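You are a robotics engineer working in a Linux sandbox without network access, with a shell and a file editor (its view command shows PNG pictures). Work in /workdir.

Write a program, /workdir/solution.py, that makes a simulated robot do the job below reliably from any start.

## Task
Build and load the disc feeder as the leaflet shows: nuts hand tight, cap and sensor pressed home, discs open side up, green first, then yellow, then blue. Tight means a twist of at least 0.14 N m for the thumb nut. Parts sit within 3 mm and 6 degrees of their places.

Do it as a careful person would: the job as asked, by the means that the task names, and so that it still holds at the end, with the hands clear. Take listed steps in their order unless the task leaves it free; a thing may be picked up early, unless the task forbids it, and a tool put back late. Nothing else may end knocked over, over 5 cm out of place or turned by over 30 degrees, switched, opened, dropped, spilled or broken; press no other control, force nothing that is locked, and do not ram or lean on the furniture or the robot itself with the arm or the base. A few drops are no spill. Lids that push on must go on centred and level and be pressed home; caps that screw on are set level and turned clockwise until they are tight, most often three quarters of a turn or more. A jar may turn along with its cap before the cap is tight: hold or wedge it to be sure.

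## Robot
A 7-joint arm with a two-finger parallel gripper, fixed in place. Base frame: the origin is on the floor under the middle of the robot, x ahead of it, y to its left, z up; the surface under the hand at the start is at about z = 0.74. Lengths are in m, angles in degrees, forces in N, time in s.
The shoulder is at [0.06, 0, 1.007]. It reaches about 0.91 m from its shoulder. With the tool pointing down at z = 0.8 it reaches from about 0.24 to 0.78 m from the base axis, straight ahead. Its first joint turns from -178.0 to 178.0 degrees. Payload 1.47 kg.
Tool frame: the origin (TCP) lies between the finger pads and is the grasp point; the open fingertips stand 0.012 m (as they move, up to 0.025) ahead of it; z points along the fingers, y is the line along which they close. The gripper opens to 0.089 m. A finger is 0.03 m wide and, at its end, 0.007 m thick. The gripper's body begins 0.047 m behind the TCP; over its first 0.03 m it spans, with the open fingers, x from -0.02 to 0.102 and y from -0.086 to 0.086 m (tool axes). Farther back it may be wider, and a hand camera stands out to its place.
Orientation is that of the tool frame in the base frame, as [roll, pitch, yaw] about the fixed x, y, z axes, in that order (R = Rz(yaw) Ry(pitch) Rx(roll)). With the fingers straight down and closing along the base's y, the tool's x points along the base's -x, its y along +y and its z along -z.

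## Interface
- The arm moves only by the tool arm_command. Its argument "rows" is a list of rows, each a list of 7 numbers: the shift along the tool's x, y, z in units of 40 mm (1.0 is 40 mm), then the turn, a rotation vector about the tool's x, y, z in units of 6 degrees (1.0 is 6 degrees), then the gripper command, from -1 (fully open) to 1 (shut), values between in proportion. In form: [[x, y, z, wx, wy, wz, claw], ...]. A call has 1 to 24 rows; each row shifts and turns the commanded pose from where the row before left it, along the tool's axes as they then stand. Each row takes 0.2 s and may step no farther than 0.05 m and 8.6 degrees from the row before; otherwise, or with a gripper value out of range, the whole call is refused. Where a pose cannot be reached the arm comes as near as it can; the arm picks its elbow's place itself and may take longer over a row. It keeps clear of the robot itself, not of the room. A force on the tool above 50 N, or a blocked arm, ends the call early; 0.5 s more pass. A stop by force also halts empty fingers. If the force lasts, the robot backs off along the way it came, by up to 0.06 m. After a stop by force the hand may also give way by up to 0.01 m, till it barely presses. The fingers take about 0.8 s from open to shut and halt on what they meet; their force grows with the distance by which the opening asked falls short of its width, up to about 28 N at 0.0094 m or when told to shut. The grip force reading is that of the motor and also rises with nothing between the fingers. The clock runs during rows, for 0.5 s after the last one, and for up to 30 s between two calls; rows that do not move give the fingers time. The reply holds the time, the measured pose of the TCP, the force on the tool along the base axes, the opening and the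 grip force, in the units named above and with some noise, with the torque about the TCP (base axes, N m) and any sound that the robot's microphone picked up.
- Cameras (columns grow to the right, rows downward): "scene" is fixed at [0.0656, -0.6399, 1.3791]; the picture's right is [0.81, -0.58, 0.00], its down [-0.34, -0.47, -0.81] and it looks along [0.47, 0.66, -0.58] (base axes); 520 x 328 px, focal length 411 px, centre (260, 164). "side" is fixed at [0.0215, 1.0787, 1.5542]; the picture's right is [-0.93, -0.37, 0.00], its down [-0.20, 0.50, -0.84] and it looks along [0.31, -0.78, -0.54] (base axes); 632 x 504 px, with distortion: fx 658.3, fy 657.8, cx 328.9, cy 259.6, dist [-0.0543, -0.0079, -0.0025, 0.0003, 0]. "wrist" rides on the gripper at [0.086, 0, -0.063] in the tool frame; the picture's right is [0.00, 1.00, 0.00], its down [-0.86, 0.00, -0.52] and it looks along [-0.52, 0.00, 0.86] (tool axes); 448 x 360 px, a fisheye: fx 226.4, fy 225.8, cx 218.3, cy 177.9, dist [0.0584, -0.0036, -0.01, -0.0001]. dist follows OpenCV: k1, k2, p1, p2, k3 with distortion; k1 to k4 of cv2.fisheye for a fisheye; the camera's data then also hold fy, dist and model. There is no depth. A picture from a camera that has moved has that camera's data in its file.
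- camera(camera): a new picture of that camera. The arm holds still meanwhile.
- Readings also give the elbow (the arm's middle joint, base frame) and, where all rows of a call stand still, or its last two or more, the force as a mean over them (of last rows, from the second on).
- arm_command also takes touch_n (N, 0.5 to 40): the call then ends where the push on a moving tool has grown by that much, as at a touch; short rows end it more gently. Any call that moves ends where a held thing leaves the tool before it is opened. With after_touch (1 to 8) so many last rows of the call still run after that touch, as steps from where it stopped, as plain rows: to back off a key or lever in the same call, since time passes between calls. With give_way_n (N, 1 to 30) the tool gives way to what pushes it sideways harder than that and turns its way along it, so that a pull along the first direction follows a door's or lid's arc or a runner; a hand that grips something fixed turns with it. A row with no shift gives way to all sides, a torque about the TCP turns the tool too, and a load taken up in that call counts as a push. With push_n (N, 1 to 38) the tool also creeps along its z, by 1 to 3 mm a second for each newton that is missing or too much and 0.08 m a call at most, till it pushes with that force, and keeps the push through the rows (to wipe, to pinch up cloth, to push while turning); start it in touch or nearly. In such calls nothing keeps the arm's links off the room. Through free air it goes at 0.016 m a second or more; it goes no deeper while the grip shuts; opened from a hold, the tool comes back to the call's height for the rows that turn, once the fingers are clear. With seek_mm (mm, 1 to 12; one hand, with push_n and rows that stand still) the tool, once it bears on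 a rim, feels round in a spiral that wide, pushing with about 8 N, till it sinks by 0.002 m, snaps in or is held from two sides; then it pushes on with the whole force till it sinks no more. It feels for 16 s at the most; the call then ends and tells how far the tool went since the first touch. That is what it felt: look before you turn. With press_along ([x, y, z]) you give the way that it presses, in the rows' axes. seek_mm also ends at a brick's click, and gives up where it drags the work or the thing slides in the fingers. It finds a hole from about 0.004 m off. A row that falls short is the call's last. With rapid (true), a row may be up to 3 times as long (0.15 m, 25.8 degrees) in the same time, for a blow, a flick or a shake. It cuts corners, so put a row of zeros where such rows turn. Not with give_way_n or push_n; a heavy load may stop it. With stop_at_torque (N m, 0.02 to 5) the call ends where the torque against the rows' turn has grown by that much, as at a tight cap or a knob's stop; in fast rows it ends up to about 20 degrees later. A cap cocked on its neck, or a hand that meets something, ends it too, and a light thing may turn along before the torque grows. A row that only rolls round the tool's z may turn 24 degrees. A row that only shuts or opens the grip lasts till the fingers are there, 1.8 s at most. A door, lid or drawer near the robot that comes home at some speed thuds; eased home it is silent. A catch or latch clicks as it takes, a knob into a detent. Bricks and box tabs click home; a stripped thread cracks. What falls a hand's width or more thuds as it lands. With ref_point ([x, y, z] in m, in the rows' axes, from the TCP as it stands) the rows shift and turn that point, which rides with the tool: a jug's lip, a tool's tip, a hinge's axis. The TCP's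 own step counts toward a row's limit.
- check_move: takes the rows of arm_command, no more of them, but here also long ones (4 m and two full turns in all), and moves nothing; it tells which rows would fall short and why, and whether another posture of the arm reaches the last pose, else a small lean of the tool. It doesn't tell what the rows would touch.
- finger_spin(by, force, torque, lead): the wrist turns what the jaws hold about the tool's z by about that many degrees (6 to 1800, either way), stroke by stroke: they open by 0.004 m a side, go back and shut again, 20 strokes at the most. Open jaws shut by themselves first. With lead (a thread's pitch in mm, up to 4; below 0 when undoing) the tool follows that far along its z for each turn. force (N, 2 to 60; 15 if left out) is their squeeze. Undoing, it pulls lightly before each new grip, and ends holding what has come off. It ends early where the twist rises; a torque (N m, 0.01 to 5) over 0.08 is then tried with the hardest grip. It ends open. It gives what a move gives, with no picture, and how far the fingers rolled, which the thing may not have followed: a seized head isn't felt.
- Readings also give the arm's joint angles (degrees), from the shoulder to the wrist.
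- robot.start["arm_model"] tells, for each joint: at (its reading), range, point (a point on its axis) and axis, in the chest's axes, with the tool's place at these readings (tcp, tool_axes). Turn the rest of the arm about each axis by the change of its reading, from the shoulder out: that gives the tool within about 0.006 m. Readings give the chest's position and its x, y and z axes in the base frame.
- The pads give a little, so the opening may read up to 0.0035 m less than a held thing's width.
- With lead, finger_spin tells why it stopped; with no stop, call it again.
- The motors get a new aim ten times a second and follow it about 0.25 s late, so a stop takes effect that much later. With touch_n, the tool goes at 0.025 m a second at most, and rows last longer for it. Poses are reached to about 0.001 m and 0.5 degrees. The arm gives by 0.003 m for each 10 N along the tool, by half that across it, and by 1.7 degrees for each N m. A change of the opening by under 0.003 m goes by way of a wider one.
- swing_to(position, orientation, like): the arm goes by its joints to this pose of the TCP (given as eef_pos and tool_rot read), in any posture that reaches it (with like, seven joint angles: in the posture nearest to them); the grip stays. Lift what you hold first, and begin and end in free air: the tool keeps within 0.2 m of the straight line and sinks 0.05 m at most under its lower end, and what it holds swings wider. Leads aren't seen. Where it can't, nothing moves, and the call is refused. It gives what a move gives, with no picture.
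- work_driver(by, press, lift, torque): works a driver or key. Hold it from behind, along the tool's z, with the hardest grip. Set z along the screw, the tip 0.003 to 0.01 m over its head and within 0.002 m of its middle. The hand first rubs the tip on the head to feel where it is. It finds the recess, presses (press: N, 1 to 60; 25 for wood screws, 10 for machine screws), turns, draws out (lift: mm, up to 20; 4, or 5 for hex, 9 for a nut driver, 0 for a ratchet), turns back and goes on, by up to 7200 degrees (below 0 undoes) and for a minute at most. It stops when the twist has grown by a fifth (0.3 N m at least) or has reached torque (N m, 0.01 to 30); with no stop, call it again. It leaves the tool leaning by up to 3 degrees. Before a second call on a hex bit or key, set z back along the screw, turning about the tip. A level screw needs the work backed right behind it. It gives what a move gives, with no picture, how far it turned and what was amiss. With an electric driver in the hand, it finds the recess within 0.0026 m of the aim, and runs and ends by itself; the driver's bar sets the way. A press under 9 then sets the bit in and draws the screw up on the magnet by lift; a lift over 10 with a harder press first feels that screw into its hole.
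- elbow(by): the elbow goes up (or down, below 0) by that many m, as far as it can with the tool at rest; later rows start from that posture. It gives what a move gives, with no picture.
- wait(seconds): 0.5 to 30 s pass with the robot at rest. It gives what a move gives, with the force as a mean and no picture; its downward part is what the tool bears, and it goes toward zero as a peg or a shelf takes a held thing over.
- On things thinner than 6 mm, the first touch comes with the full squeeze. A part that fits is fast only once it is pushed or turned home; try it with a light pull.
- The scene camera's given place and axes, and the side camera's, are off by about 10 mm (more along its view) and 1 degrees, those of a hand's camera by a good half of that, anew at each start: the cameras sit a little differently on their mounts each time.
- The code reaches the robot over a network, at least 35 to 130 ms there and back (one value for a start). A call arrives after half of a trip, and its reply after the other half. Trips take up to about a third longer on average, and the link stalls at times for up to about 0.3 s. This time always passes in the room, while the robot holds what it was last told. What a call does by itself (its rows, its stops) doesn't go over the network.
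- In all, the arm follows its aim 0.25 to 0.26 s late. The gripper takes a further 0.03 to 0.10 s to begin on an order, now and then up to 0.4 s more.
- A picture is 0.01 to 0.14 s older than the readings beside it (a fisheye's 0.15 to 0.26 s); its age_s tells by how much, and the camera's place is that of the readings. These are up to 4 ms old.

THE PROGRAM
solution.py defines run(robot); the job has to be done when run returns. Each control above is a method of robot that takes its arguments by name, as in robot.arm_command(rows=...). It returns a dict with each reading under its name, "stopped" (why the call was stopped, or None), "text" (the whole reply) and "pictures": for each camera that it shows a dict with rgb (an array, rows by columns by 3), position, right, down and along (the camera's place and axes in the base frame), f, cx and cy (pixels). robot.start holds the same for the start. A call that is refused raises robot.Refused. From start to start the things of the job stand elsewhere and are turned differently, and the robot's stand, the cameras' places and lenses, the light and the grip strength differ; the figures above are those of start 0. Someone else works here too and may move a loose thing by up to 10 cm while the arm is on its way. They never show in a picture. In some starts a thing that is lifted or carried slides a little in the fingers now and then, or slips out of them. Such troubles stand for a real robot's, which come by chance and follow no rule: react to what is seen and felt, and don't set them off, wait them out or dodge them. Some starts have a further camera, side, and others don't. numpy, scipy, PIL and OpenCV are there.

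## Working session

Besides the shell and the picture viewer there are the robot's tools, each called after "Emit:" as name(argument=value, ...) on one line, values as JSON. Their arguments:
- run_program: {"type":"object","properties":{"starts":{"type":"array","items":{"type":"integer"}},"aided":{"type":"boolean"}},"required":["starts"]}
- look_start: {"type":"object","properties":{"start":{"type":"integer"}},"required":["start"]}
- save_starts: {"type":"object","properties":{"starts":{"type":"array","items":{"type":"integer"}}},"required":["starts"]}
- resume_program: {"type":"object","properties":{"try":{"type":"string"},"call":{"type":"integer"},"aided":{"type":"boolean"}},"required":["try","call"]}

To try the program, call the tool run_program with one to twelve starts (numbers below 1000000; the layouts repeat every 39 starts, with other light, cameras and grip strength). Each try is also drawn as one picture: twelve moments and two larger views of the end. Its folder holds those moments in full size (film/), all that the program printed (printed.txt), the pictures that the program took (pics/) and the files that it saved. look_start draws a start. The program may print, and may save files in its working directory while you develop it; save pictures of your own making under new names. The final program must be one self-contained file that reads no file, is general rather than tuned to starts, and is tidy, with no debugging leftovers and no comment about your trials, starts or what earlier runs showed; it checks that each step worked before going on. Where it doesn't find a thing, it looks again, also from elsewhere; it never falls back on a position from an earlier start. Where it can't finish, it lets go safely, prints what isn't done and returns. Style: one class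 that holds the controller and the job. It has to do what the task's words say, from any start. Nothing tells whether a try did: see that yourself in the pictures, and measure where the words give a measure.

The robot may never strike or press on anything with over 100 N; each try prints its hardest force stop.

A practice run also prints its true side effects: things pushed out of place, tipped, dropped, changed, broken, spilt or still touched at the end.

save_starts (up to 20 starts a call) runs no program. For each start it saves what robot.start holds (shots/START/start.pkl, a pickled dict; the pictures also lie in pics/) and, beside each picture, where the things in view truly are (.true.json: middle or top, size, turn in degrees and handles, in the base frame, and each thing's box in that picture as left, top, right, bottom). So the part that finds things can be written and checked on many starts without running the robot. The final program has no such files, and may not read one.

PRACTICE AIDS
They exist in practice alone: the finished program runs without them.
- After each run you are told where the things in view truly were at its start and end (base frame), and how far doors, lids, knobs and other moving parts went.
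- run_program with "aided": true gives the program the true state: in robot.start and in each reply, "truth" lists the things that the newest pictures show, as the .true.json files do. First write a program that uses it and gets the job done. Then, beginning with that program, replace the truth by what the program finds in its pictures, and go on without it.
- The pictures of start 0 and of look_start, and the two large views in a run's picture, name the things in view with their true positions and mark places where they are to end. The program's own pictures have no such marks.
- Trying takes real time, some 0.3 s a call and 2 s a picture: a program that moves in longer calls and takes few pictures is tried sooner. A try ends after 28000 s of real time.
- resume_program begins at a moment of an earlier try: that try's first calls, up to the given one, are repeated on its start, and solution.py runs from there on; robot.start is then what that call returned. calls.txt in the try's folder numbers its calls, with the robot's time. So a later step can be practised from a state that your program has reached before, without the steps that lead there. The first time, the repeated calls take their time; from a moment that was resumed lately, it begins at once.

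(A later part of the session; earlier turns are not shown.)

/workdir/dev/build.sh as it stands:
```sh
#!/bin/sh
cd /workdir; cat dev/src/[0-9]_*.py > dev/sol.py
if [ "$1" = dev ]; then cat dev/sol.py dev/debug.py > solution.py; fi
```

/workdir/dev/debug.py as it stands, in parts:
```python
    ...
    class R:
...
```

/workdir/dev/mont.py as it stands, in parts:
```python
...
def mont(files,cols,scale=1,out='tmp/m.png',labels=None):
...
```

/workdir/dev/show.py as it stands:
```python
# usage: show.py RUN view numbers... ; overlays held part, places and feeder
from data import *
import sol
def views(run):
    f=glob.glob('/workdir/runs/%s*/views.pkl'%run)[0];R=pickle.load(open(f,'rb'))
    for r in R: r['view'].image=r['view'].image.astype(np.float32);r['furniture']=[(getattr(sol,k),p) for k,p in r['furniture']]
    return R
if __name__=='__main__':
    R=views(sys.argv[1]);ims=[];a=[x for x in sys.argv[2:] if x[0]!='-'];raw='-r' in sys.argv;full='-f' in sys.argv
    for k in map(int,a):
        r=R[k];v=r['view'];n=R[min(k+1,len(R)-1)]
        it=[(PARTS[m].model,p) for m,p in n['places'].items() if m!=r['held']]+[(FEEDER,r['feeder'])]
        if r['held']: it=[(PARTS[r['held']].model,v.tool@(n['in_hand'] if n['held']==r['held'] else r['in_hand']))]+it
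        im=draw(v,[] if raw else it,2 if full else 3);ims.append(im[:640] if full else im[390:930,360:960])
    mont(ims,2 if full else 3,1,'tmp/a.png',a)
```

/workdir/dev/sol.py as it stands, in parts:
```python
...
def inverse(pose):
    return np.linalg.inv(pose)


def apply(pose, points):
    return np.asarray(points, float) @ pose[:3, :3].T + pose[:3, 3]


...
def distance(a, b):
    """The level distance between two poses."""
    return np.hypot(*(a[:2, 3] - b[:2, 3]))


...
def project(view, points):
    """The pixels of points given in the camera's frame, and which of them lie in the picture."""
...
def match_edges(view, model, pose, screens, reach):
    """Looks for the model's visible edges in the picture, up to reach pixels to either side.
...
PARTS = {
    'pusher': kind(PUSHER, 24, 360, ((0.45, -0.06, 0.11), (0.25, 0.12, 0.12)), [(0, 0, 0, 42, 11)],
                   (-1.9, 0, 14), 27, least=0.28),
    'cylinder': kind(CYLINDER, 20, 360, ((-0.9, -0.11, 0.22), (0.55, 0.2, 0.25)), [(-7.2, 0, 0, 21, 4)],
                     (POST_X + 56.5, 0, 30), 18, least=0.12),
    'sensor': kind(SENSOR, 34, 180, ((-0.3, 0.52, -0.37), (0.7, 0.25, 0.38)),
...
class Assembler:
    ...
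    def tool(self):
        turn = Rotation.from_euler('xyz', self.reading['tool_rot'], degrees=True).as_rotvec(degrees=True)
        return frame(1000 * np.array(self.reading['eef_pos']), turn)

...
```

```bash
cd /workdir && grep -v "^  view\|travel<look_from" runs/013_start8/log.txt | sed 's/ F \[[^]]*\]//' | cut -c1-190 | sed -n 1,215p | grep -n -A45 "second\|finger_spin\|grip shut" | head -130
```

```text
18:  # locate second nut [0.45]
19-  # locate tube [0.37 0.07 0.05]
20-46 travel<pick 9  [164.2 484.9 866.3] gap 88.7 
21-  # locate pusher [0.25]
22-  # the pusher has moved
23-  # locate pusher [0.7  0.11]
24-52 travel<pick 17  [166.1 485.1 865.4] gap 88.7 
25-  # locate pusher [0.35]
26-55 travel<pick 6  [164.9 483.7 814.9] gap 63.9 
27-  # refit 0.74 0.69 [-0.08 -0.07  0.32]
28-58 align<pick<work   [165.5 484.5 814.8] gap 63.9 
29-59 pick<work 5 {'touch_n': 6} [165.1 484.5 777.8] gap 63.9 
30-60 set_fingers<pick 3  [165.1 484.4 777.9] gap 41.5 
31-  # in hand [-0.13  0.1  33.8 ] plan [ 0.   -0.   34.92]
32-63 rise<pick 1  [164.4 484.5 785.8] gap 41.5 
33-64 travel<put 15  [429.1 380.4 831.4] gap 41.5 
34-  # hold 0.65 [-0.01  0.13 -0.05] [-0.01 -0.56  0.2 ] <
35-  # hold 0.67 [-0.06  0.14 -0.37] [ 0.09 -1.05  0.13] 
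36-67 align<put<work   [429.  381.4 816.5] gap 41.5 
37-  # aligned [ 0.25 -0.26 -0.51]
38-68 put<work 19 {'push_n': 6, 'press_along': [-0.008827868851704246, 0.0003799174367680671, 0.9999609614351347]} [429.2 382.3 788.2] gap 41.5 
39-  # off seat [0.45 0.64 1.19]
40-69 set_fingers<put 3  [429.  382.2 788.2] gap 50.8 
41-70 rise<put 3  [428.9 381.2 813.7] gap 50.8 
42-71 rise<put 2  [428.5 381.1 833.3] gap 89.0 
43-  # placed pusher 0.82 [-0.15  0.09  0.89]
44-74 travel<pick 7  [258.3 357.2 849.5] gap 89.0 
45-  # locate cylinder [0.16]
46-77 travel<pick 5  [257.9 355.2 805.2] gap 34.8 
47-  # refit 0.49 0.51 [ 0.19  0.11 -0.49]
48-80 align<pick<work   [257.4 356.6 808.8] gap 34.8 
49-81 pick<work 6 {'touch_n': 6} [257.5 356.4 767.7] gap 34.8 
50-82 set_fingers<pick 3  [257.2 356.4 767.7] gap 20.7 
51-  # in hand [-6.94  0.35 29.39] plan [-7.2   0.   29.18]
52-85 rise<pick 1  [257.3 356.5 776.6] gap 20.7 
53-86 travel<put 10  [370.5 441.8 832.7] gap 20.7 
54-  # hold 0.35 [-0.39  0.06  0.09] [ 0.08 -0.2   0.15] <
55-  # hold 0.38 [ 0.49 -1.44  1.46] [1.88 1.83 1.15] 
56-89 align<put<work   [370.6 440.3 819.5] gap 20.7 
57-  # aligned [ 0.46 -0.03 -0.18]
58-90 put<work 15 {'push_n': 6, 'press_along': [-0.0025188686842469287, -0.0011727069005631893, 0.9999961400220888]} [370.4 440.3 797.9] gap 20.7 
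59-  # off seat [ 0.26 -0.03 -0.78]
60-91 set_fingers<put 3  [370.4 440.2 797.9] gap 29.3 
61-92 rise<put 3  [370.  440.  824.4] gap 29.3 
62-93 rise<put 2  [371.2 439.4 845.2] gap 88.9 
63-  # placed cylinder 0.43 [ 0.14  0.27 -1.03]
--
146:182 put<work<run  {'by': 1440, 'force': 25, 'torque': 0.2, 'lead': 1.0} [439.6 304.2 837.2] gap 0.1 STOP the grip shut on nothing
147-  # off seat [ 1.7  -3.27 10.58]
148-183 set_fingers<put 3  [439.6 304.2 837.2] gap 30.9 
149-184 rise<put 3  [439.4 304.2 868.2] gap 30.9 
150-185 rise<put 2  [439.8 304.3 887.8] gap 89.1 
151-  # placed first nut 0.02 [ 0.01 -0.01  1.09]
152-188 travel<pick 10  [454.8  71.4 833.3] gap 89.1 
153:  # locate second nut [0.59]
154-191 travel<pick 5  [456.7  71.2 790. ] gap 44.2 
155-  # refit 0.63 0.58 [ 0.25 -0.41 -0.48]
156-194 align<pick<work   [455.8  70.2 789.9] gap 44.2 
157-195 pick<work 3 {'touch_n': 6} [455.3  70.1 770.5] gap 44.5 
158-196 set_fingers<pick 3  [454.8  69.6 771.6] gap 22.0 
159-  # in hand [-11.59   0.68  31.34] plan [-11.92  -0.    29.83]
160-199 rise<pick 1  [455.3  69.9 778.3] gap 22.0 
161-200 travel<park 8  [496.8 103.9 800.4] gap 22.0 
162-  # hold 0.44 [-0.22  0.15 -0.13] [0.03 0.02 0.02] 
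163-  # hold 0.73 [-7.39  0.19  3.43] [  0.1  -12.72   0.07] <
164-203 park<work 6 {'touch_n': 3} [492.7 102.6 776.4] gap 22.0 
165-204 set_fingers<park 3  [492.9 103.  776.4] gap 36.0 
166-205 rise<park 3  [492.7 102.9 805. ] gap 36.0 
167-206 travel<pick 13  [500.5 104.7 832.5] gap 88.8 
168:  # locate second nut [0.51]
169-209 travel<pick 5  [502.8 105.6 790.2] gap 44.0 
170-  # refit 0.72 0.78 [ 0.05 -0.24 -0.36]
171-212 align<pick<work   [503.7 105.2 790.2] gap 44.0 
172-213 pick<work 3 {'touch_n': 6} [502.3 105.1 770.1] gap 44.0 
173-214 set_fingers<pick 3  [502.4 105.2 770.4] gap 21.8 
174-  # in hand [ 1.39  0.05 27.62] plan [-0.   -0.   27.66]
175-217 rise<pick 1  [502.9 105.2 778.6] gap 21.8 
176-218 travel<put 16  [522.  250.3 797.3] gap 21.8 
177-  # hold 0.72 [-0.59  0.2   0.11] [0.08 0.12 0.  ] <
178-  # hold 0.78 [-1.28  0.19  0.87] [0.49 0.5  0.  ] 
179-221 swing_to REFUSED it found no way there; nothing moved
180-222 align<put 2  [522.  252.1 788.3] gap 21.8 
181-  # aligned [  17.47 -122.26  -46.75]
182-223 put<work 10 {'push_n': 6, 'press_along': [0.0022816368539840264, -0.002428717505766742, 0.999994447716858]} [521.9 252.  788.3] gap 21.8 
183-  # off seat [  17.37 -122.36  -35.75]
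184:224 put<work<run  {'by': 1440, 'force': 25, 'torque': 0.2, 'lead': 1.0} [518.2 254.4 786.2] gap 0.2 STOP the grip shut on nothing
185-  # off seat [  13.67 -119.96  -37.85]
186-225 set_fingers<put 3  [518.3 254.3 786.6] gap 30.8 
187-226 rise<put 3  [518.6 252.6 816.3] gap 30.8 
188-227 rise<put 2  [517.5 252.7 836.5] gap 88.8 
189:  # placed second nut 0.06 [-0.    0.04  2.82]
190-230 travel<pick 19  [516.9 251.7 846.6] gap 88.8 
191-  # locate tube []
192-  # the tube has moved
193-  # locate tube [0.05 0.03 0.04]
194-  # locate tube [0.04]
195-  # locate tube [0.14 0.1  0.38 0.14]
196-272 travel<pick 21  [426.7 161.2 841.1] gap 88.8 
197-  # locate tube []
198-  # the tube has moved
199-  # locate tube [0.05]
200-  # locate tube [0.06 0.08 0.05 0.03]
201-  # locate tube [0.1  0.37 0.1  0.12]
202-314 travel<pick 21  [427.6 161.3 839.5] gap 88.8 
203-  # locate tube []
204-  # the tube has moved
205-  # locate tube [0.05]
206-  # locate tube [0.08 0.05 0.04 0.03]
207-  # locate tube [0.11 0.12 0.37 0.18]
208-356 travel<pick 21  [426.3 157.9 833.7] gap 88.8 
209-  # locate tube []
210-  # the tube has moved
211-  # locate tube []
212-  # locate tube [0.06 0.05 0.03 0.04]
213-  # locate tube [0.12 0.12 0.17 0.36]
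214-398 travel<pick 21  [424.8 159.2 832.1] gap 88.8 
215-  # locate tube []
```

```bash
cd /workdir && ls runs/013_start8 runs/013_start8/film | head -40; sed -n '214,226p' runs/013_start8/calls.txt | cut -c1-400; grep -n "^1[6-8][0-9] \|^2[0-3][0-9] " runs/013_start8/log.txt | cut -c1-170 | head -50
```

```text
runs/013_start8:
calls.txt
film
film.png
log.txt
pics
printed.txt
solution.py
views.pkl

runs/013_start8/film:
00_0s.png
01_25s.png
02_72s.png
03_125s.png
04_156s.png
05_198s.png
06_263s.png
07_367s.png
08_471s.png
09_582s.png
10_764s.png
11_906s.png
214 391.3 s arm_command
215 392.4 s wait
216 392.6 s camera
217 393.5 s arm_command
218 396.3 s arm_command
219 397.4 s wait
220 397.7 s camera
221 399.5 s arm_command
222 402.1 s arm_command
223 424.1 s finger_spin
224 425.7 s arm_command
225 427.1 s arm_command
226 428.2 s arm_command
177:160 rise<put 3  [329.8 480.5 842.9] F [ 0.3 -0.7  0.8] gap 24.6 
178:161 rise<put 2  [330.2 480.6 863.7] F [ 0.4 -0.1 -0.5] gap 88.4 
181:164 travel<pick 15  [595.6 125.  833. ] F [ 0.1 -0.2 -0.4] gap 88.4 
184:167 travel<pick 5  [595.6 125.6 789.7] F [ 0.   0.1 -0.5] gap 43.6 
187:170 align<pick<work   [595.5 125.8 789.9] F [-0.2  0.5 -0.2] gap 43.6 
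188:171 pick<work 3 {'touch_n': 6} [594.7 124.7 771.1] F [ 0.3  0.1 -1. ] gap 43.6 
189:172 set_fingers<pick 3  [594.7 124.8 771.3] F [0.4 0.5 0.1] gap 21.7 
192:175 rise<pick 1  [594.  124.4 778.5] F [ 0.2  0.2 -0.6] gap 21.7 
193:176 travel<put 24  [486.8 264.8 831.2] F [0.4 1.2 0.1] gap 21.7 
194:177 travel<put 10  [435.9 305.5 849. ] F [ 0.1  0.1 -1. ] gap 21.7 
198:180 align<put<work   [438.  307.  837.8] F [ 0.7  0.5 -0.7] gap 21.7 
200:181 put<work 10 {'push_n': 6, 'press_along': [0.005199077184243972, 0.008892288194438838, 0.9999469469962391]} [438.3 307.6 832.1] F [-1.5 -1.4  6.3] gap 21.7 
202:182 put<work<run  {'by': 1440, 'force': 25, 'torque': 0.2, 'lead': 1.0} [439.6 304.2 837.2] F [-0.4  0.  -0.3] gap 0.1 STOP the grip shut on nothing
204:183 set_fingers<put 3  [439.6 304.2 837.2] F [-0.1  0.5 -0.1] gap 30.9 
205:184 rise<put 3  [439.4 304.2 868.2] F [ 0.8  0.3 -0.6] gap 30.9 
206:185 rise<put 2  [439.8 304.3 887.8] F [-0.7 -0.4 -0.2] gap 89.1 
209:188 travel<pick 10  [454.8  71.4 833.3] F [-0.1 -0.3  0.8] gap 89.1 
221:200 travel<park 8  [496.8 103.9 800.4] F [ 0.1  0.7 -0.2] gap 22.0 
225:203 park<work 6 {'touch_n': 3} [492.7 102.6 776.4] F [0.6 0.2 0. ] gap 22.0 
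226:204 set_fingers<park 3  [492.9 103.  776.4] F [0.  0.1 0.3] gap 36.0 
227:205 rise<park 3  [492.7 102.9 805. ] F [ 0.6 -0.3 -0.1] gap 36.0 
228:206 travel<pick 13  [500.5 104.7 832.5] F [-0.3  0.1 -1.2] gap 88.8 
231:209 travel<pick 5  [502.8 105.6 790.2] F [0.3 0.4 0.2] gap 44.0 
234:212 align<pick<work   [503.7 105.2 790.2] F [-0.1 -0.3  0. ] gap 44.0 
235:213 pick<work 3 {'touch_n': 6} [502.3 105.1 770.1] F [-0.6 -0.3  0.2] gap 44.0 
236:214 set_fingers<pick 3  [502.4 105.2 770.4] F [ 0.2  0.  -1.3] gap 21.8 
239:217 rise<pick 1  [502.9 105.2 778.6] F [0.2 0.7 0.2] gap 21.8 
240:218 travel<put 16  [522.  250.3 797.3] F [-0.3 -0.3  1. ] gap 21.8 
244:221 swing_to REFUSED it found no way there; nothing moved
245:222 align<put 2  [522.  252.1 788.3] F [-0.8  0.7  5.7] gap 21.8 
247:223 put<work 10 {'push_n': 6, 'press_along': [0.0022816368539840264, -0.002428717505766742, 0.999994447716858]} [521.9 252.  788.3] F [0.1 0.  6.2] gap 21.8 
249:224 put<work<run  {'by': 1440, 'force': 25, 'torque': 0.2, 'lead': 1.0} [518.2 254.4 786.2] F [-0.7  0.1  1.4] gap 0.2 STOP the grip shut on nothing
251:225 set_fingers<put 3  [518.3 254.3 786.6] F [ 0.1 -0.7  0.1] gap 30.8 
252:226 rise<put 3  [518.6 252.6 816.3] F [-0.4 -0.7  0.1] gap 30.8 
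253:227 rise<put 2  [517.5 252.7 836.5] F [0.4 0.  0.1] gap 88.8 
256:230 travel<pick 19  [516.9 251.7 846.6] F [ 0.4  0.4 -0.9] gap 88.8 
260:233 travel<look_from 7  [547.4 215.  848.4] F [ 0.  -0.4  0.8] gap 88.8 
263:236 travel<look_from 5  [488.8 115.7 849. ] F [0.1 0.4 0. ] gap 88.8 
265:239 travel<look_from 8  [557.  185.1 849.1] F [-0.4 -0.4  0. ] gap 88.8 
```

```bash
cd /workdir && grep -v "^  view" runs/013_start3/log.txt | sed 's/ F \[[^]]*\]//' | cut -c1-150 | sed -n '20,75p'
```

```text
  # locate sensor [0.66 0.14]
  # lens 0
  # locate bridge [0.61]
  # locate cap [0.4]
  # locate green disc [0.48]
  # locate yellow disc [0.65]
  # locate blue disc [0.56]
  # locate first nut [0.43 0.5 ]
  # locate second nut [0.43]
  # locate tube [0.21 0.07 0.06 0.03]
46 travel<pick 15  [187.9 443.9 862.3] gap 88.9 
  # locate pusher [0.4]
49 travel<pick 6  [188.4 443.2 811.7] gap 64.1 
  # refit 0.73 0.70 [-0.21  0.18  0.1 ]
52 align<pick<work   [188.4 443.3 810.8] gap 64.1 
53 pick<work 5 {'touch_n': 6} [188.1 442.6 774. ] gap 64.1 
54 set_fingers<pick 3  [187.5 443.8 776. ] gap 41.4 
  # in hand [ 0.11  1.02 36.34] plan [ 0.   -0.   34.92]
57 rise<pick 1  [188.4 443.3 782.4] gap 41.4 
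58 travel<put 24  [427.7 452.3 831.9] gap 41.4 
59 travel<put 1  [427.5 452.6 832.2] gap 41.4 
  # hold 0.57 [-0.12  0.22 -0.09] [-0.01 -0.22  0.12] <
  # hold 0.58 [-0.37  0.23  0.1 ] [-0.04 -0.45  0.17] 
62 align<put<work   [428.3 452.7 820. ] gap 41.4 
  # aligned [-0.24 -0.18  0.25]
63 put<work 19 {'push_n': 6, 'press_along': [-0.004446645872848555, 0.0003466884363028443, 0.9999900535243386]} [429.2 453.  789.9] gap 41.4 
  # off seat [0.66 0.12 0.15]
64 set_fingers<put 3  [429.1 452.9 790. ] gap 50.9 
65 rise<put 3  [429.1 453.  816.7] gap 50.9 
66 rise<put 2  [428.6 452.5 837.5] gap 88.9 
  # placed pusher 0.81 [0.1  0.22 0.35]
69 travel<pick 24  [206.6 614.3 853.7] gap 88.9 
70 travel<pick 3  [183.2 622.8 853.5] gap 88.9 
  # locate cylinder []
  # the cylinder has moved
73 travel<look_from 11  [177.2 566.3 942.3] gap 88.9 
  # locate cylinder [0.37]
76 travel<pick 11  [183.5 623.8 853.9] gap 88.9 
  # locate cylinder []
  # the cylinder has moved
79 travel<look_from 11  [176.8 568.4 942.5] gap 88.9 
  # locate cylinder [0.39]
82 travel<pick 11  [183.3 623.4 854.2] gap 88.9 
  # locate cylinder []
  # the cylinder has moved
85 travel<look_from 11  [176.7 568.1 943.1] gap 88.9 
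  # locate cylinder [0.42]
88 travel<pick 11  [183.4 623.6 854.1] gap 88.9 
  # locate cylinder []
  # the cylinder has moved
91 travel<look_from 11  [176.8 568.1 943.2] gap 88.9 
  # locate cylinder [0.39]
94 travel<pick 11  [182.5 622.9 854.1] gap 88.9 
  # locate cylinder []
  # the cylinder has moved
97 travel<look_from 11  [176.9 567.9 942.6] gap 88.9 
```

```bash
cd /workdir && sed -n '188,208p' runs/013_start8/log.txt | cut -c1-200; echo; grep -n -B14 -A6 "shut on nothing" runs/013_start6/log.txt | cut -c1-200; grep -A3 "^[0-9]* put<work 10 " runs/01[23]*/log.txt | cut -c1-230 | sed "s/'press_along[^}]*}//" | grep -v "^--" | head -70
```

```text
171 pick<work 3 {'touch_n': 6} [594.7 124.7 771.1] F [ 0.3  0.1 -1. ] gap 43.6 
172 set_fingers<pick 3  [594.7 124.8 771.3] F [0.4 0.5 0.1] gap 21.7 
  # in hand [-0.32 -0.25 28.28] plan [-0.   -0.   27.66]
  view 43 pick
175 rise<pick 1  [594.  124.4 778.5] F [ 0.2  0.2 -0.6] gap 21.7 
176 travel<put 24  [486.8 264.8 831.2] F [0.4 1.2 0.1] gap 21.7 
177 travel<put 10  [435.9 305.5 849. ] F [ 0.1  0.1 -1. ] gap 21.7 
  view 44 check_hold
  # hold 0.75 [-0.79  0.15  0.3 ] [-0.   0.2  0. ] 
  # hold 0.91 [-2.47  0.32  2.02] [-0.57  0.29  0.  ] <
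180 align<put<work   [438.  307.  837.8] F [ 0.7  0.5 -0.7] gap 21.7 
  # aligned [ 0.1  -0.47  0.18]
181 put<work 10 {'push_n': 6, 'press_along': [0.005199077184243972, 0.008892288194438838, 0.9999469469962391]} [438.3 307.6 832.1] F [-1.5 -1.4  6.3] gap 21.7 
  # off seat [0.4  0.13 5.48]
182 put<work<run  {'by': 1440, 'force': 25, 'torque': 0.2, 'lead': 1.0} [439.6 304.2 837.2] F [-0.4  0.  -0.3] gap 0.1 STOP the grip shut on nothing
  # off seat [ 1.7  -3.27 10.58]
183 set_fingers<put 3  [439.6 304.2 837.2] F [-0.1  0.5 -0.1] gap 30.9 
184 rise<put 3  [439.4 304.2 868.2] F [ 0.8  0.3 -0.6] gap 30.9 
185 rise<put 2  [439.8 304.3 887.8] F [-0.7 -0.4 -0.2] gap 89.1 
  view 45 put
  # placed first nut 0.02 [ 0.01 -0.01  1.09]

181-166 align<pick<work   [353.2 118.9 787.8] F [ 0.1 -0.3 -0.5] gap 44.0 
182-167 pick<work 3 {'touch_n': 6} [353.1 118.1 767.4] F [ 0.  -0.5 -0.2] gap 44.0 
183-168 set_fingers<pick 3  [353.  118.  767.2] F [-0.5 -0.4  0.1] gap 22.0 
184-  # in hand [ 0.07 -0.71 27.15] plan [-0.   -0.   27.66]
185-  view 41 pick
186-171 rise<pick 1  [352.6 117.  774.3] F [ 0.  -0.2 -0.7] gap 22.0 
187-172 travel<put 10  [471.2 197.4 849.7] F [ 0.2 -0.6 -0.1] gap 22.0 
188-  view 42 check_hold
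189-  # hold 0.68 [-0.58  0.02  0.2 ] [-0.02 -0.    0.  ] 
190-  # hold 0.85 [-2.8   0.1   2.42] [-0.38 -0.13  0.  ] <
191-175 align<put<work   [473.7 200.5 837.6] F [ 0.6  0.1 -0.3] gap 22.0 
192-  # aligned [ 0.27 -0.06 -0.11]
193-176 put<work 10 {'push_n': 6, 'press_along': [-0.0025659146879377535, 0.0053817318082778785, 0.9999822263643277]} [473.5 200.5 832.1] F [-1.8 -0.9  5.3] gap 22.0 
194-  # off seat [ 0.07 -0.06  5.39]
195:177 put<work<run  {'by': 1440, 'force': 25, 'torque': 0.2, 'lead': 1.0} [478.3 194.6 830.1] F [ 1.5 -0.9 -0.1] gap 11.7 STOP the grip shut on nothing
196-  # off seat [ 4.87 -5.96  3.39]
197-178 set_fingers<put 3  [478.3 194.6 830.1] F [-0.1  0.3 -0.1] gap 30.7 
198-179 rise<put 3  [477.4 194.8 859.3] F [-0.4 -0.1  0.2] gap 30.7 
199-180 rise<put 2  [477.4 194.7 878.7] F [-0.7  0.2 -1. ] gap 88.8 
200-  view 43 put
201-  # placed first nut 0.05 [-0.    0.   -0.18]
runs/012_start0/log.txt:112 put<work 10 {'push_n': 6} [519.  -58.9 792. ] F [-2.6 -1.5  6.9] gap 19.9  heard: snap
runs/012_start0/log.txt-  # off seat [-0.24 -0.37 -0.49]
runs/012_start0/log.txt-113 put<work 6 {'push_n': 25, 'seek_mm': 3} [519.3 -59.3 791.1] F [ 4.3 -1.   5.4] gap 20.7 
runs/012_start0/log.txt-  # off seat [ 0.06 -0.77 -1.39]  tool's z of: [320.0, -80.0]
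runs/012_start0/log.txt:181 put<work 10 {'push_n': 6} [424.8   8.2 830.9] F [-2.1 -0.2  4.6] gap 21.3 
runs/012_start0/log.txt-  # off seat [-0.63  0.01  5.28]
runs/012_start0/log.txt-182 put<work<run  {'by': 1440, 'force': 25, 'torque': 0.2, 'lead': 1.0} [424.7   7.9 828.6] F [0.1 0.2 0.1] gap 32.0 
runs/012_start0/log.txt-  # off seat [-0.73 -0.29  2.98] 0]]
runs/012_start0/log.txt:207 put<work 10 {'push_n': 6} [521.8   8.4 829.9] F [-3.6  1.5  4.7] gap 21.8 
runs/012_start0/log.txt-  # off seat [-0.84  0.11  4.83]
runs/012_start0/log.txt-208 put<work<run  {'by': 1440, 'force': 25, 'torque': 0.2, 'lead': 1.0} [522.2   8.  827.1] F [-0.7 -0.1  0.4] gap 33.4 
runs/012_start0/log.txt-  # off seat [-0.44 -0.29  2.03] 0]]
runs/012_start0/log.txt:232 put<work 10 {'push_n': 6} [474.2   8.1 857.9] F [-0.4  0.7  5.8] gap 50.1 
runs/012_start0/log.txt-  # off seat [ 1.01 -0.04 -1.35]
runs/012_start0/log.txt-233 set_fingers<put 3  [474.1   8.1 857.9] F [-1.1 -0.4 -0.4] gap 58.6 
runs/012_start0/log.txt-234 rise<put 3  [472.    8.  885.5] F [ 0.  -0.3  0.2] gap 58.6 
runs/013_start1/log.txt:112 put<work 10 {'push_n': 6,  [468.9 -10.3 792.7] F [-2.1  0.2  5.4] gap 20.0  heard: snap
runs/013_start1/log.txt-  # off seat [-0.42  0.1  -0.02]
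runs/013_start1/log.txt-113 set_fingers<put 3  [468.8 -10.3 792.7] F [0.  0.9 0. ] gap 28.8 
runs/013_start1/log.txt-114 rise<put 3  [469.4 -10.2 820.3] F [-0.5  0.4 -0.4] gap 28.8 
runs/013_start1/log.txt:180 put<work 10 {'push_n': 6,  [376.   58.7 830.5] F [-3.7  0.8  3.7] gap 21.0 
runs/013_start1/log.txt-  # off seat [-0.6   0.32  4.62]
runs/013_start1/log.txt-181 put<work<run  {'by': 1440, 'force': 25, 'torque': 0.2, 'lead': 1.0} [374.3  57.8 827.9] F [-0.2  0.3  0. ] gap 32.4 
runs/013_start1/log.txt-  # off seat [-2.3  -0.58  2.02]
runs/013_start1/log.txt:206 put<work 10 {'push_n': 6,  [472.5  58.3 829.7] F [-2.9  0.1  7. ] gap 21.3 
runs/013_start1/log.txt-  # off seat [-0.4   0.21  4.91]
runs/013_start1/log.txt-207 put<work<run  {'by': 1440, 'force': 25, 'torque': 0.2, 'lead': 1.0} [473.   58.1 827.1] F [ 0.3 -0.2  0.3] gap 32.4 
runs/013_start1/log.txt-  # off seat [0.1  0.01 2.31]
runs/013_start3/log.txt:122 put<work 10 {'push_n': 6,  [550.6 395.5 791. ] F [-3.8 -2.5  6.5] gap 19.9  heard: snap
runs/013_start3/log.txt-  # off seat [-0.55 -0.08 -0.44]
runs/013_start3/log.txt-123 set_fingers<put 3  [550.6 395.5 791.1] F [ 0.1 -0.1  0. ] gap 29.1 
runs/013_start3/log.txt-124 rise<put 3  [552.  395.8 817.2] F [ 0.1 -0.2  0.2] gap 29.1 
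runs/013_start3/log.txt:239 put<work 10 {'push_n': 6,  [435.6 376.5 830.3] F [-0.9 -3.   6.2] gap 22.0 
runs/013_start3/log.txt-  # off seat [-0.24 -0.17  5.3 ]
runs/013_start3/log.txt-240 put<work<run  {'by': 1440, 'force': 25, 'torque': 0.2, 'lead': 1.0} [435.9 376.  827.6] F [ 0.5  0.9 -0.1] gap 34.1 
runs/013_start3/log.txt-  # off seat [ 0.06 -0.67  2.6 ]
runs/013_start4/log.txt:107 put<work 10 {'push_n': 6,  [259.8 568.9 790.8] F [-0.5 -2.9  5.7] gap 20.3  heard: snap
runs/013_start4/log.txt-  # off seat [ 0.06 -0.31 -0.05]
runs/013_start4/log.txt-108 set_fingers<put 3  [259.9 568.9 790.8] F [ 0.5 -0.6  0.7] gap 28.7 
runs/013_start4/log.txt-109 rise<put 3  [260.1 569.1 817.5] F [ 0.4 -0.5 -0.4] gap 28.7 
runs/013_start4/log.txt:174 put<work 10 {'push_n': 6,  [192.8 475.6 832.9] F [ 0.  -1.7  5. ] gap 21.8 
runs/013_start4/log.txt-  # off seat [0.57 0.42 5.98]
runs/013_start4/log.txt-175 put<work<run  {'by': 1440, 'force': 25, 'torque': 0.2, 'lead': 1.0} [192.2 474.1 831.1] F [-0.2 -0.3  1.2] gap 32.8 
runs/013_start4/log.txt-  # off seat [-0.03 -1.08  4.18]
runs/013_start4/log.txt:217 put<work 10 {'push_n': 6,  [192.3 573.2 829.5] F [-0.1 -2.1  5.3] gap 21.4 
runs/013_start4/log.txt-  # off seat [0.17 0.2  5.07]
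runs/013_start4/log.txt-218 put<work<run  {'by': 1440, 'force': 25, 'torque': 0.2, 'lead': 1.0} [192.5 572.6 826.8] F [ 0.2 -0.1 -0.6] gap 32.6 
runs/013_start4/log.txt-  # off seat [ 0.37 -0.4   2.37]
runs/013_start5/log.txt:140 put<work 10 {'push_n': 6,  [444.  360.9 790.9] F [-2.  -0.8  6.6] gap 20.0  heard: snap
runs/013_start5/log.txt-  # off seat [ 0.15 -0.05 -0.32]
runs/013_start5/log.txt-141 set_fingers<put 3  [443.9 360.9 790.9] F [-0.1  0.3 -0.1] gap 28.9 
runs/013_start5/log.txt-142 rise<put 3  [445.1 360.5 818.7] F [-0.5 -0.8 -0.2] gap 28.9 
runs/013_start5/log.txt:210 put<work 10 {'push_n': 6,  [331.9 343.3 829.9] F [-1.1 -1.9  4.3] gap 21.2 
runs/013_start5/log.txt-  # off seat [-0.33  0.07  4.12]
runs/013_start5/log.txt-211 put<work<run  {'by': 1440, 'force': 25, 'torque': 0.2, 'lead': 1.0} [329.4 340.3 826.4] F [-0.9 -0.5 -0.4] gap 32.6 
runs/013_start5/log.txt-  # off seat [-2.83 -2.93  0.62]
runs/013_start5/log.txt:284 put<work 10 {'push_n': 6,  [398.7 410.  829.9] F [-1.6 -2.4  4.3] gap 21.2 
runs/013_start5/log.txt-  # off seat [-0.43 -0.26  5.5 ]
runs/013_start5/log.txt-285 put<work<run  {'by': 1440, 'force': 25, 'torque': 0.2, 'lead': 1.0} [399.6 409.6 826.5] F [-0.2  0.4  0.2] gap 32.7 
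runs/013_start5/log.txt-  # off seat [ 0.47 -0.66  2.1 ]
runs/013_start6/log.txt:108 put<work 10 {'push_n': 6,  [586.2 218.4 790.9] F [-4.1 -1.4  5.9] gap 19.8  heard: snap
runs/013_start6/log.txt-  # off seat [-0.54  0.16  0.13]
runs/013_start6/log.txt-109 set_fingers<put 3  [586.2 218.3 790.8] F [ 0.1  0.3 -0.7] gap 28.9 
runs/013_start6/log.txt-110 rise<put 3  [587.4 218.8 817.5] F [-1.6 -0.6  0.2] gap 28.9 
runs/013_start6/log.txt:176 put<work 10 {'push_n': 6,  [473.5 200.5 832.1] F [-1.8 -0.9  5.3] gap 22.0 
runs/013_start6/log.txt-  # off seat [ 0.07 -0.06  5.39]
runs/013_start6/log.txt-177 put<work<run  {'by': 1440, 'force': 25, 'torque': 0.2, 'lead': 1.0} [478.3 194.6 830.1] F [ 1.5 -0.9 -0.1] gap 11.7 STOP the grip shut on nothing
runs/013_start6/log.txt-  # off seat [ 4.87 -5.96  3.39]
runs/013_start6/log.txt:199 put<work 10 {'push_n': 6,  [541.6 269.4 829.4] F [-2.  -2.   5.4] gap 21.3 
runs/013_start6/log.txt-  # off seat [ 0.06 -0.09  4.85]
```

```bash
cd /workdir/dev && ./build.sh && grep -n "view\|locate\|moved" ../runs/013_start3/log.txt | sed -n '28,130p' | awk '{printf "%s | ", $0} END {print ""}' | sed 's/[0-9]*:  //g' | cut -c1-3000; cd /workdir && python3 dev/show.py 013_start3 19 20 21 22 -f
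```

```text
view 15 pick | view 16 pick | view 17 check_hold | view 18 put | view 19 pick | # locate cylinder [] | # the cylinder has moved | view 20 look_from | # locate cylinder [0.37] | view 21 pick | # locate cylinder [] | # the cylinder has moved | view 22 look_from | # locate cylinder [0.39] | view 23 pick | # locate cylinder [] | # the cylinder has moved | view 24 look_from | # locate cylinder [0.42] | view 25 pick | # locate cylinder [] | # the cylinder has moved | view 26 look_from | # locate cylinder [0.39] | view 27 pick | # locate cylinder [] | # the cylinder has moved | view 28 look_from | # locate cylinder [0.38] | view 29 pick | # locate cylinder [] | # the cylinder has moved | view 30 look_from | # locate cylinder [0.43] | view 31 pick | # locate sensor [0.71] | view 32 pick | view 33 pick | view 34 check_hold | view 35 put | view 36 pick | # locate bridge [0.65] | view 37 pick | view 38 pick | view 39 check_hold | view 40 put | view 41 pick | # locate cap [] | # the cap has moved | view 42 look_from | # locate cap [0.2] | view 43 look_from | view 44 look_from | # locate cap [0.34] | view 45 pick | # locate cap [0.16] | # the cap has moved | view 46 look_from | # locate cap [0.19] | view 47 look_from | view 48 look_from | # locate cap [0.27] | view 49 pick | # locate cap [0.13] | # the cap has moved | view 50 look_from | # locate cap [0.22] | view 51 look_from | view 52 look_from | # locate cap [0.32] | view 53 pick | # locate cap [0.16] | # the cap has moved | view 54 look_from | # locate cap [0.2] | view 55 look_from | view 56 look_from | # locate cap [0.26] | view 57 pick | # locate cap [0.14] | # the cap has moved | view 58 look_from | # locate cap [0.19] | view 59 look_from | view 60 look_from | # locate cap [0.3] | view 61 pick | # locate cap [0.13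] | # the cap has moved | view 62 look_from | # locate cap [0.18] | view 63 look_from | view 64 look_from | # locate cap [0.26] | view 65 pick | # locate first nut [0.51] | view 66 pick | view 67 pick | view 68 check_hold | view 69 put | view 70 pick | # locate second nut [] | # the second nut has moved | 
```

View /workdir/tmp/a.png

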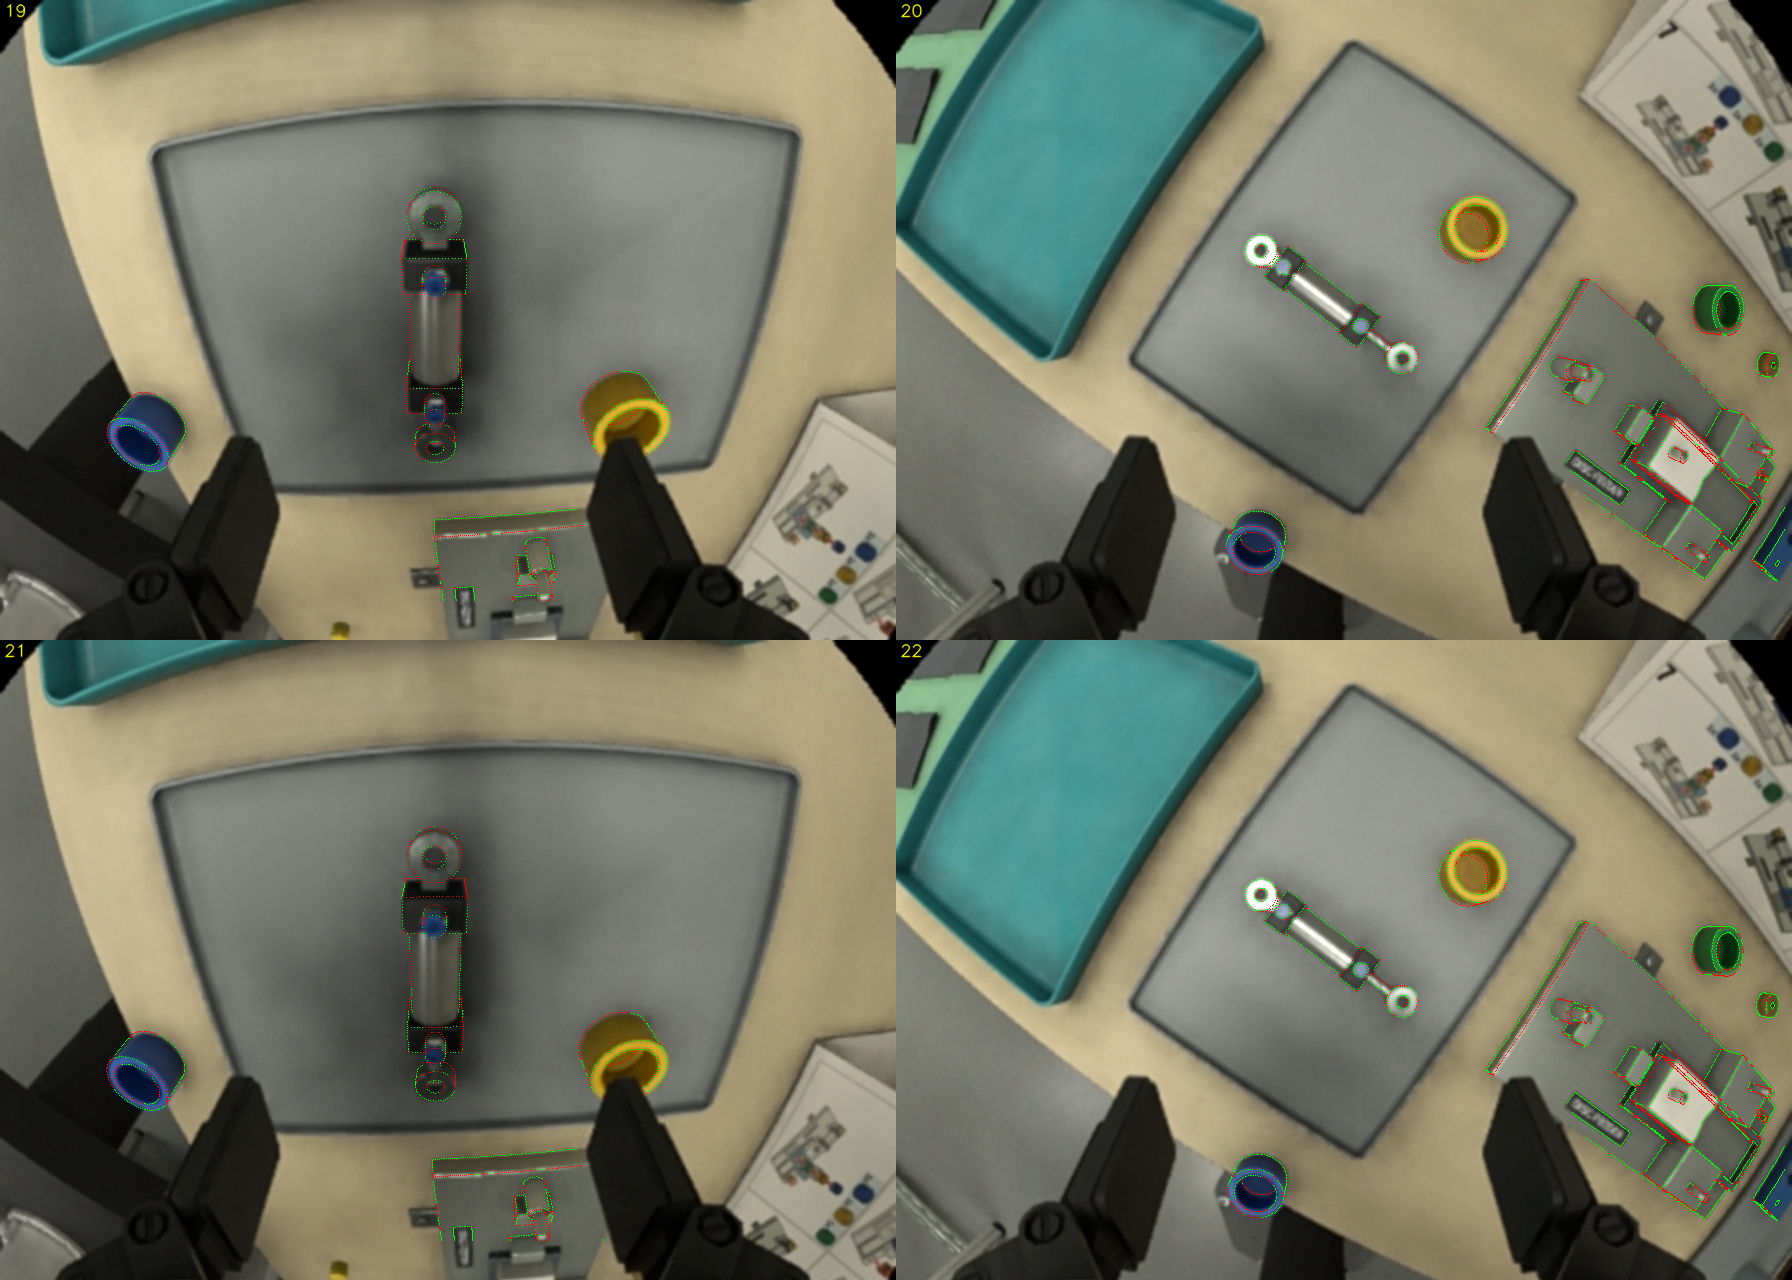

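```bash
cd /workdir && cp solution.py tmp/sol_013.py && cat > solution.py <<'E'
def run(robot):
    print(robot.start['text'][:1500])
    print({k:v for k,v in robot.start.items() if k not in('text','pictures')})
E
```

```text
(no output)
```

Emit:
resume_program(try="013_start8", call=218)

```text
start 8: the program ran to its end; ended at 396 s after 0 calls; force stops 0; side effects: df nut is still touched; picture: runs/014_start8/film.png
truly, at the start (base frame, m): pusher block middle [0.166, 0.484, 0.763], turned -18.0 degrees; air cylinder middle [0.262, 0.352, 0.757], turned -40.0 degrees; magazine bridge middle [0.383, 0.215, 0.748], turned 79.0 degrees; magazine tube middle [0.658, 0.198, 0.784], turned 127.0 degrees; test disc middle [0.204, 0.33, 0.752], turned 126.0 degrees; test disc middle [0.086, 0.401, 0.752], turned -111.0 degrees; test disc middle [0.418, 0.577, 0.752], turned 121.0 degrees; light sensor middle [0.514, 0.427, 0.757], turned -36.0 degrees; thumb nut middle [0.458, 0.073, 0.746], turned -169.0 degrees; thumb nut middle [0.595, 0.125, 0.75], turned 94.0 degrees; pivot cap middle [0.056, 0.464, 0.748], turned -105.0 degrees; kitting tray middle [0.201, 0.579, 0.746], turned -41.0 degrees
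truly, at the end (base frame, m): pusher block middle [0.429, 0.382, 0.773], turned -44.0 degrees; air cylinder middle [0.375, 0.436, 0.787], turned -45.0 degrees; magazine bridge middle [0.471, 0.34, 0.789], turned 135.0 degrees; magazine tube middle [0.658, 0.198, 0.784], turned 127.0 degrees; test disc middle [0.204, 0.33, 0.752], turned 126.0 degrees; test disc middle [0.086, 0.401, 0.752], turned -111.0 degrees; test disc middle [0.418, 0.577, 0.752], turned 121.0 degrees; light sensor middle [0.551, 0.325, 0.771], turned -45.0 degrees; thumb nut middle [0.524, 0.251, 0.777], turned 175.0 degrees; thumb nut middle [0.45, 0.306, 0.803], turned -11.0 degrees; pivot cap middle [0.335, 0.475, 0.794], turned 120.0 degrees; kitting tray middle [0.613, 0.136, 0.746], turned -43.0 degrees; leaflet middle [0.598, 0.613, 0.873], turned -43.0 degrees
time_s: 396.3
eef_pos: [0.5221, 0.2504, 0.7973]
tool_rot: [179.9, -0.3, 32.1]
contact_force: [0.1, 0.0, -0.2]
wrist_torque: [0.01, -0.01, 0.01]
finger_gap: 0.0214
grasp_force: 27.5
joint angles: [175.3, -89.0, -85.4, 74.4, 89.5, -94.6, -142.4]
elbow: [0.357, 0.03, 1.0186]
out of reach, approached as far as the arm can: row 9 (row 9: joint 1, 6 at its end (1 is at the shoulder); short by 0.018 m and 2.0 degrees)
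joints allow a turn about the tool's z of: [310.0, -30.0]
chest position: [0.0, 0.0001, 1.0069]
chest axes: [[1.0, 0.0, 0.0], [0.0, 1.0, 0.0], [0.0, 0.0, 1.0]]
{'stopped': None, 'time_s': 396.3, 'eef_pos': [0.5221, 0.2504, 0.7973], 'tool_rot': [179.9, -0.3, 32.1], 'contact_force': [0.1, 0.0, -0.2], 'wrist_torque': [0.01, -0.01, 0.01], 'finger_gap': 0.0214, 'grasp_force': 27.5, 'joint angles': [175.3, -89.0, -85.4, 74.4, 89.5, -94.6, -142.4], 'elbow': [0.357, 0.03, 1.0186], 'out of reach, approached as far as the arm can': 'row 9 (row 9: joint 1, 6 at its end (1 is at the shoulder); short by 0.018 m and 2.0 degrees)', "joints allow a turn about the tool's z of": [310.0, -30.0], 'chest position': [0.0, 0.0001, 1.0069], 'chest axes': [[1.0, 0.0, 0.0], [0.0, 1.0, 0.0], [0.0, 0.0, 1.0]], 'arm_model': {'at': [56.14, -24.04, 0.13, 125.38, 0.05, 78.67, -123.75], 'range': [[-175.0, 175.0], [-116.0, 118.0], [-175.0, 175.0], [-3.0, 181.0], [-175.0, 175.0], [-95.0, 178.0], [-175.0, 175.0]], 'point': [[0.06, 0.0, 0.0], [0.06, 0.0, 0.0], [-0.0065, -0.0991, 0.2676], [0.0201, -0.0593, 0.289], [0.2151, 0.2327, 0.2977], [0.2151, 0.2327, 0.2977], [0.2573, 0.2959, 0.2007]], 'axis': [[0.0, 0.0, 1.0], [-0.8304, 0.5572, 0.0], [-0.227, -0.3383, 0.9132], [-0.8316, 0.5554, -0.0009], [0.5448, 0.8153, -0.1965], [-0.8315, 0.5556, -0.0001], [0.0001, 0.0, -1.0]], 'slides': [False, False, False, False, False, False, False], 'tcp': [0.2573, 0.2959, 0.0509], 'tool_axes': [[-1.0, 0.0, -0.0001], [0.0, 1.0, 0.0], [0.0001, 0.0, -1.0]]}}
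```

```bash
cd /workdir && cp tmp/sol_013.py solution.py
cat > dev/crop.py <<'E'
# crop.py out RUN:view:name ... raw|overlay close crops round a part
from show import *
def crop(v,T,model,S=6,half=45,over=True,gain=1.3):
    c=apply(T,(model.low+model.high)/2);uv=project(v,apply(inverse(v.pose),c))[0]
    im=cv2.resize(np.clip(v.image[:,:,::-1]*gain,0,255).astype(np.uint8),None,fx=S,fy=S,interpolation=cv2.INTER_CUBIC)
    if over:
        f=match_edges(v,model,T,[],1.5)
        if f is not None:
            for q,o,k in zip(project(v,f.points)[0],f.offset,f.contrast):
                x,y=np.round((q+0.5)*S-0.5).astype(int);im[y:y+2,x:x+2]=(0,255,0) if abs(o)<0.6 and k>4 else (0,0,255)
    im=cv2.copyMakeBorder(im,half*S,half*S,half*S,half*S,0);x,y=(uv*S).astype(int)
    return im[y:y+2*half*S,x:x+2*half*S]
def part_views(R,name,who=('pick','check_hold')):
    out=[]
    for k,r in enumerate(R):
        n=R[min(k+1,len(R)-1)];v=r['view']
        if r['who'] not in who: continue
        if r['held']==name: T=v.tool@(n['in_hand'] if n['held']==name else r['in_hand'])
        elif r['held'] is None and name in n['places'] and name not in r['fitted'] and distance(n['places'][name],v.tool)<25: T=n['places'][name]
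        else: continue
        out.append((k,v,T))
    return out
if __name__=='__main__':
    ims=[];name=sys.argv[1];half=int(sys.argv[2])
    for run in sys.argv[3:]:
        if run[0]=='-': continue
        for k,v,T in part_views(views(run),name)[:4]:
            ims.append(crop(v,T,PARTS[name].model,max(2,220//half),half,'-r' not in sys.argv))
    mont(ims,4,1,'tmp/a.png')
E
python3 dev/crop.py cylinder 90 013_start4 013_start6 013_start1 -r
```

```text
(no output)
```

View /workdir/tmp/a.png

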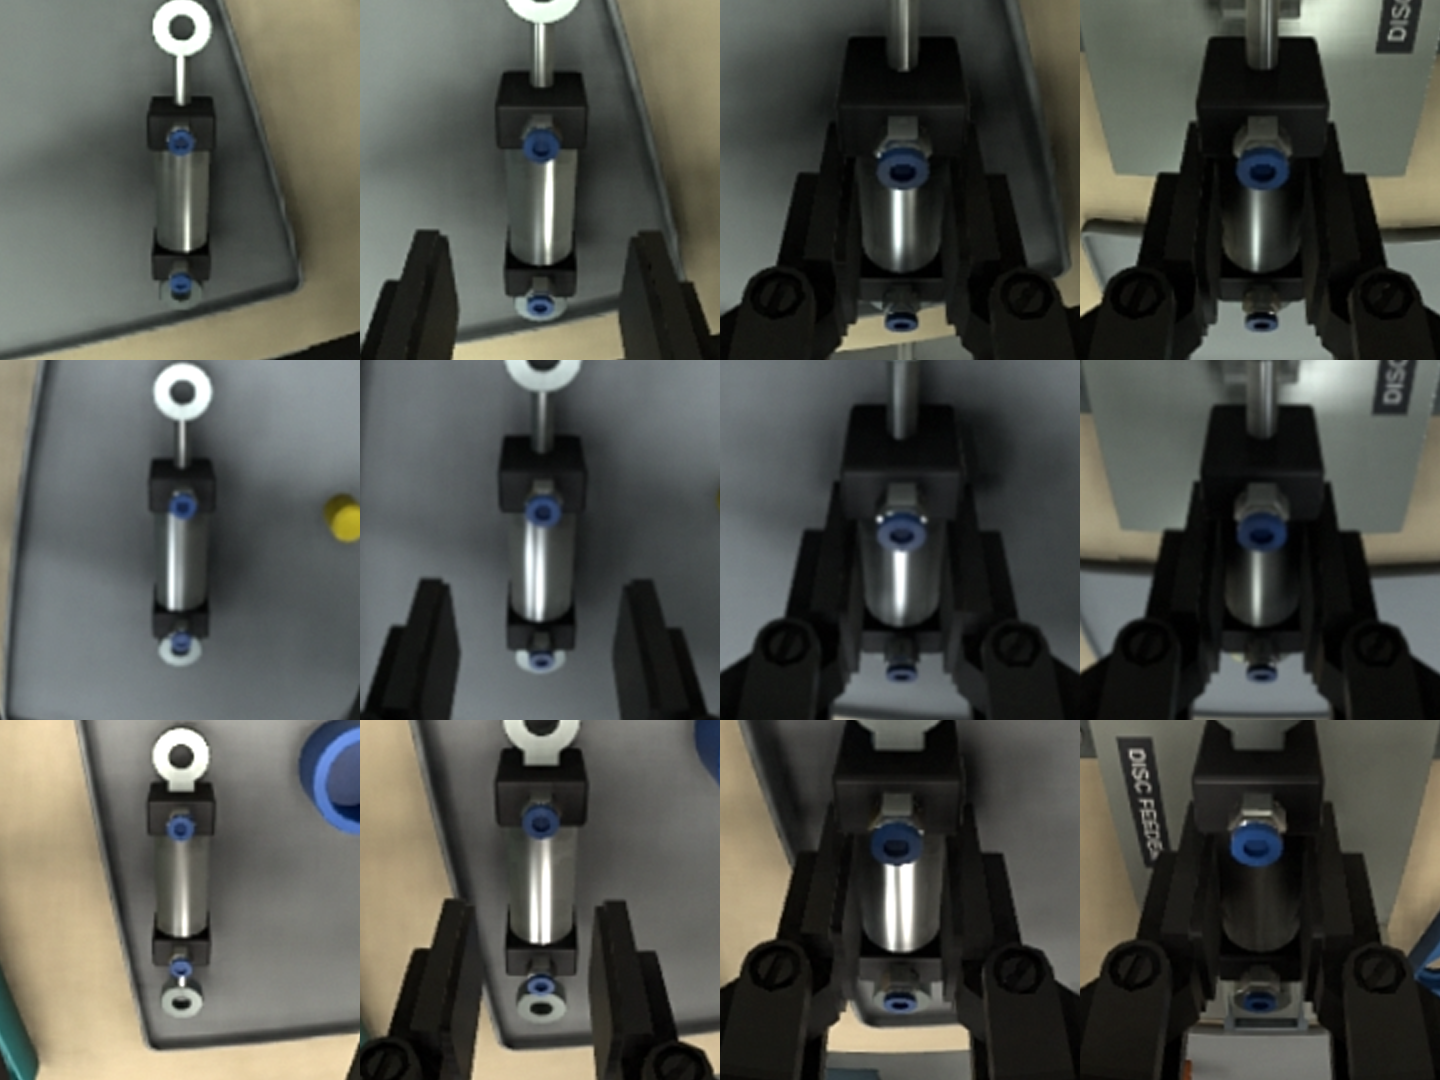

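```bash
cd /workdir/dev && cat > /tmp/c.py <<'E'
import sys;sys.path.insert(0,'/workdir/dev')
from crop import *
ims=[];R=views('013_start4');R2=views('013_start6')
for name,half in (('cap',36),('sensor',60),('green disc',70),('pusher',90)):
    L=part_views(R,name)[:4];L2=part_views(R2,name)[:4]
    for (k,v,T),o in ((L[0],0),(L[1],0),(L[3],0),(L[3],1),(L2[3],1)):
        ims.append(cv2.resize(crop(v,T,PARTS[name].model,5,half,o),(360,360),interpolation=cv2.INTER_AREA))
mont(ims,5,1,'/workdir/tmp/a.png')
E
python3 /tmp/c.py
```

```text
Traceback (most recent call last):
  File "/tmp/c.py", line 6, in <module>
    for (k,v,T),o in ((L[0],0),(L[1],0),(L[3],0),(L[3],1),(L2[3],1)):
                                         ~^^^
IndexError: list index out of range
```

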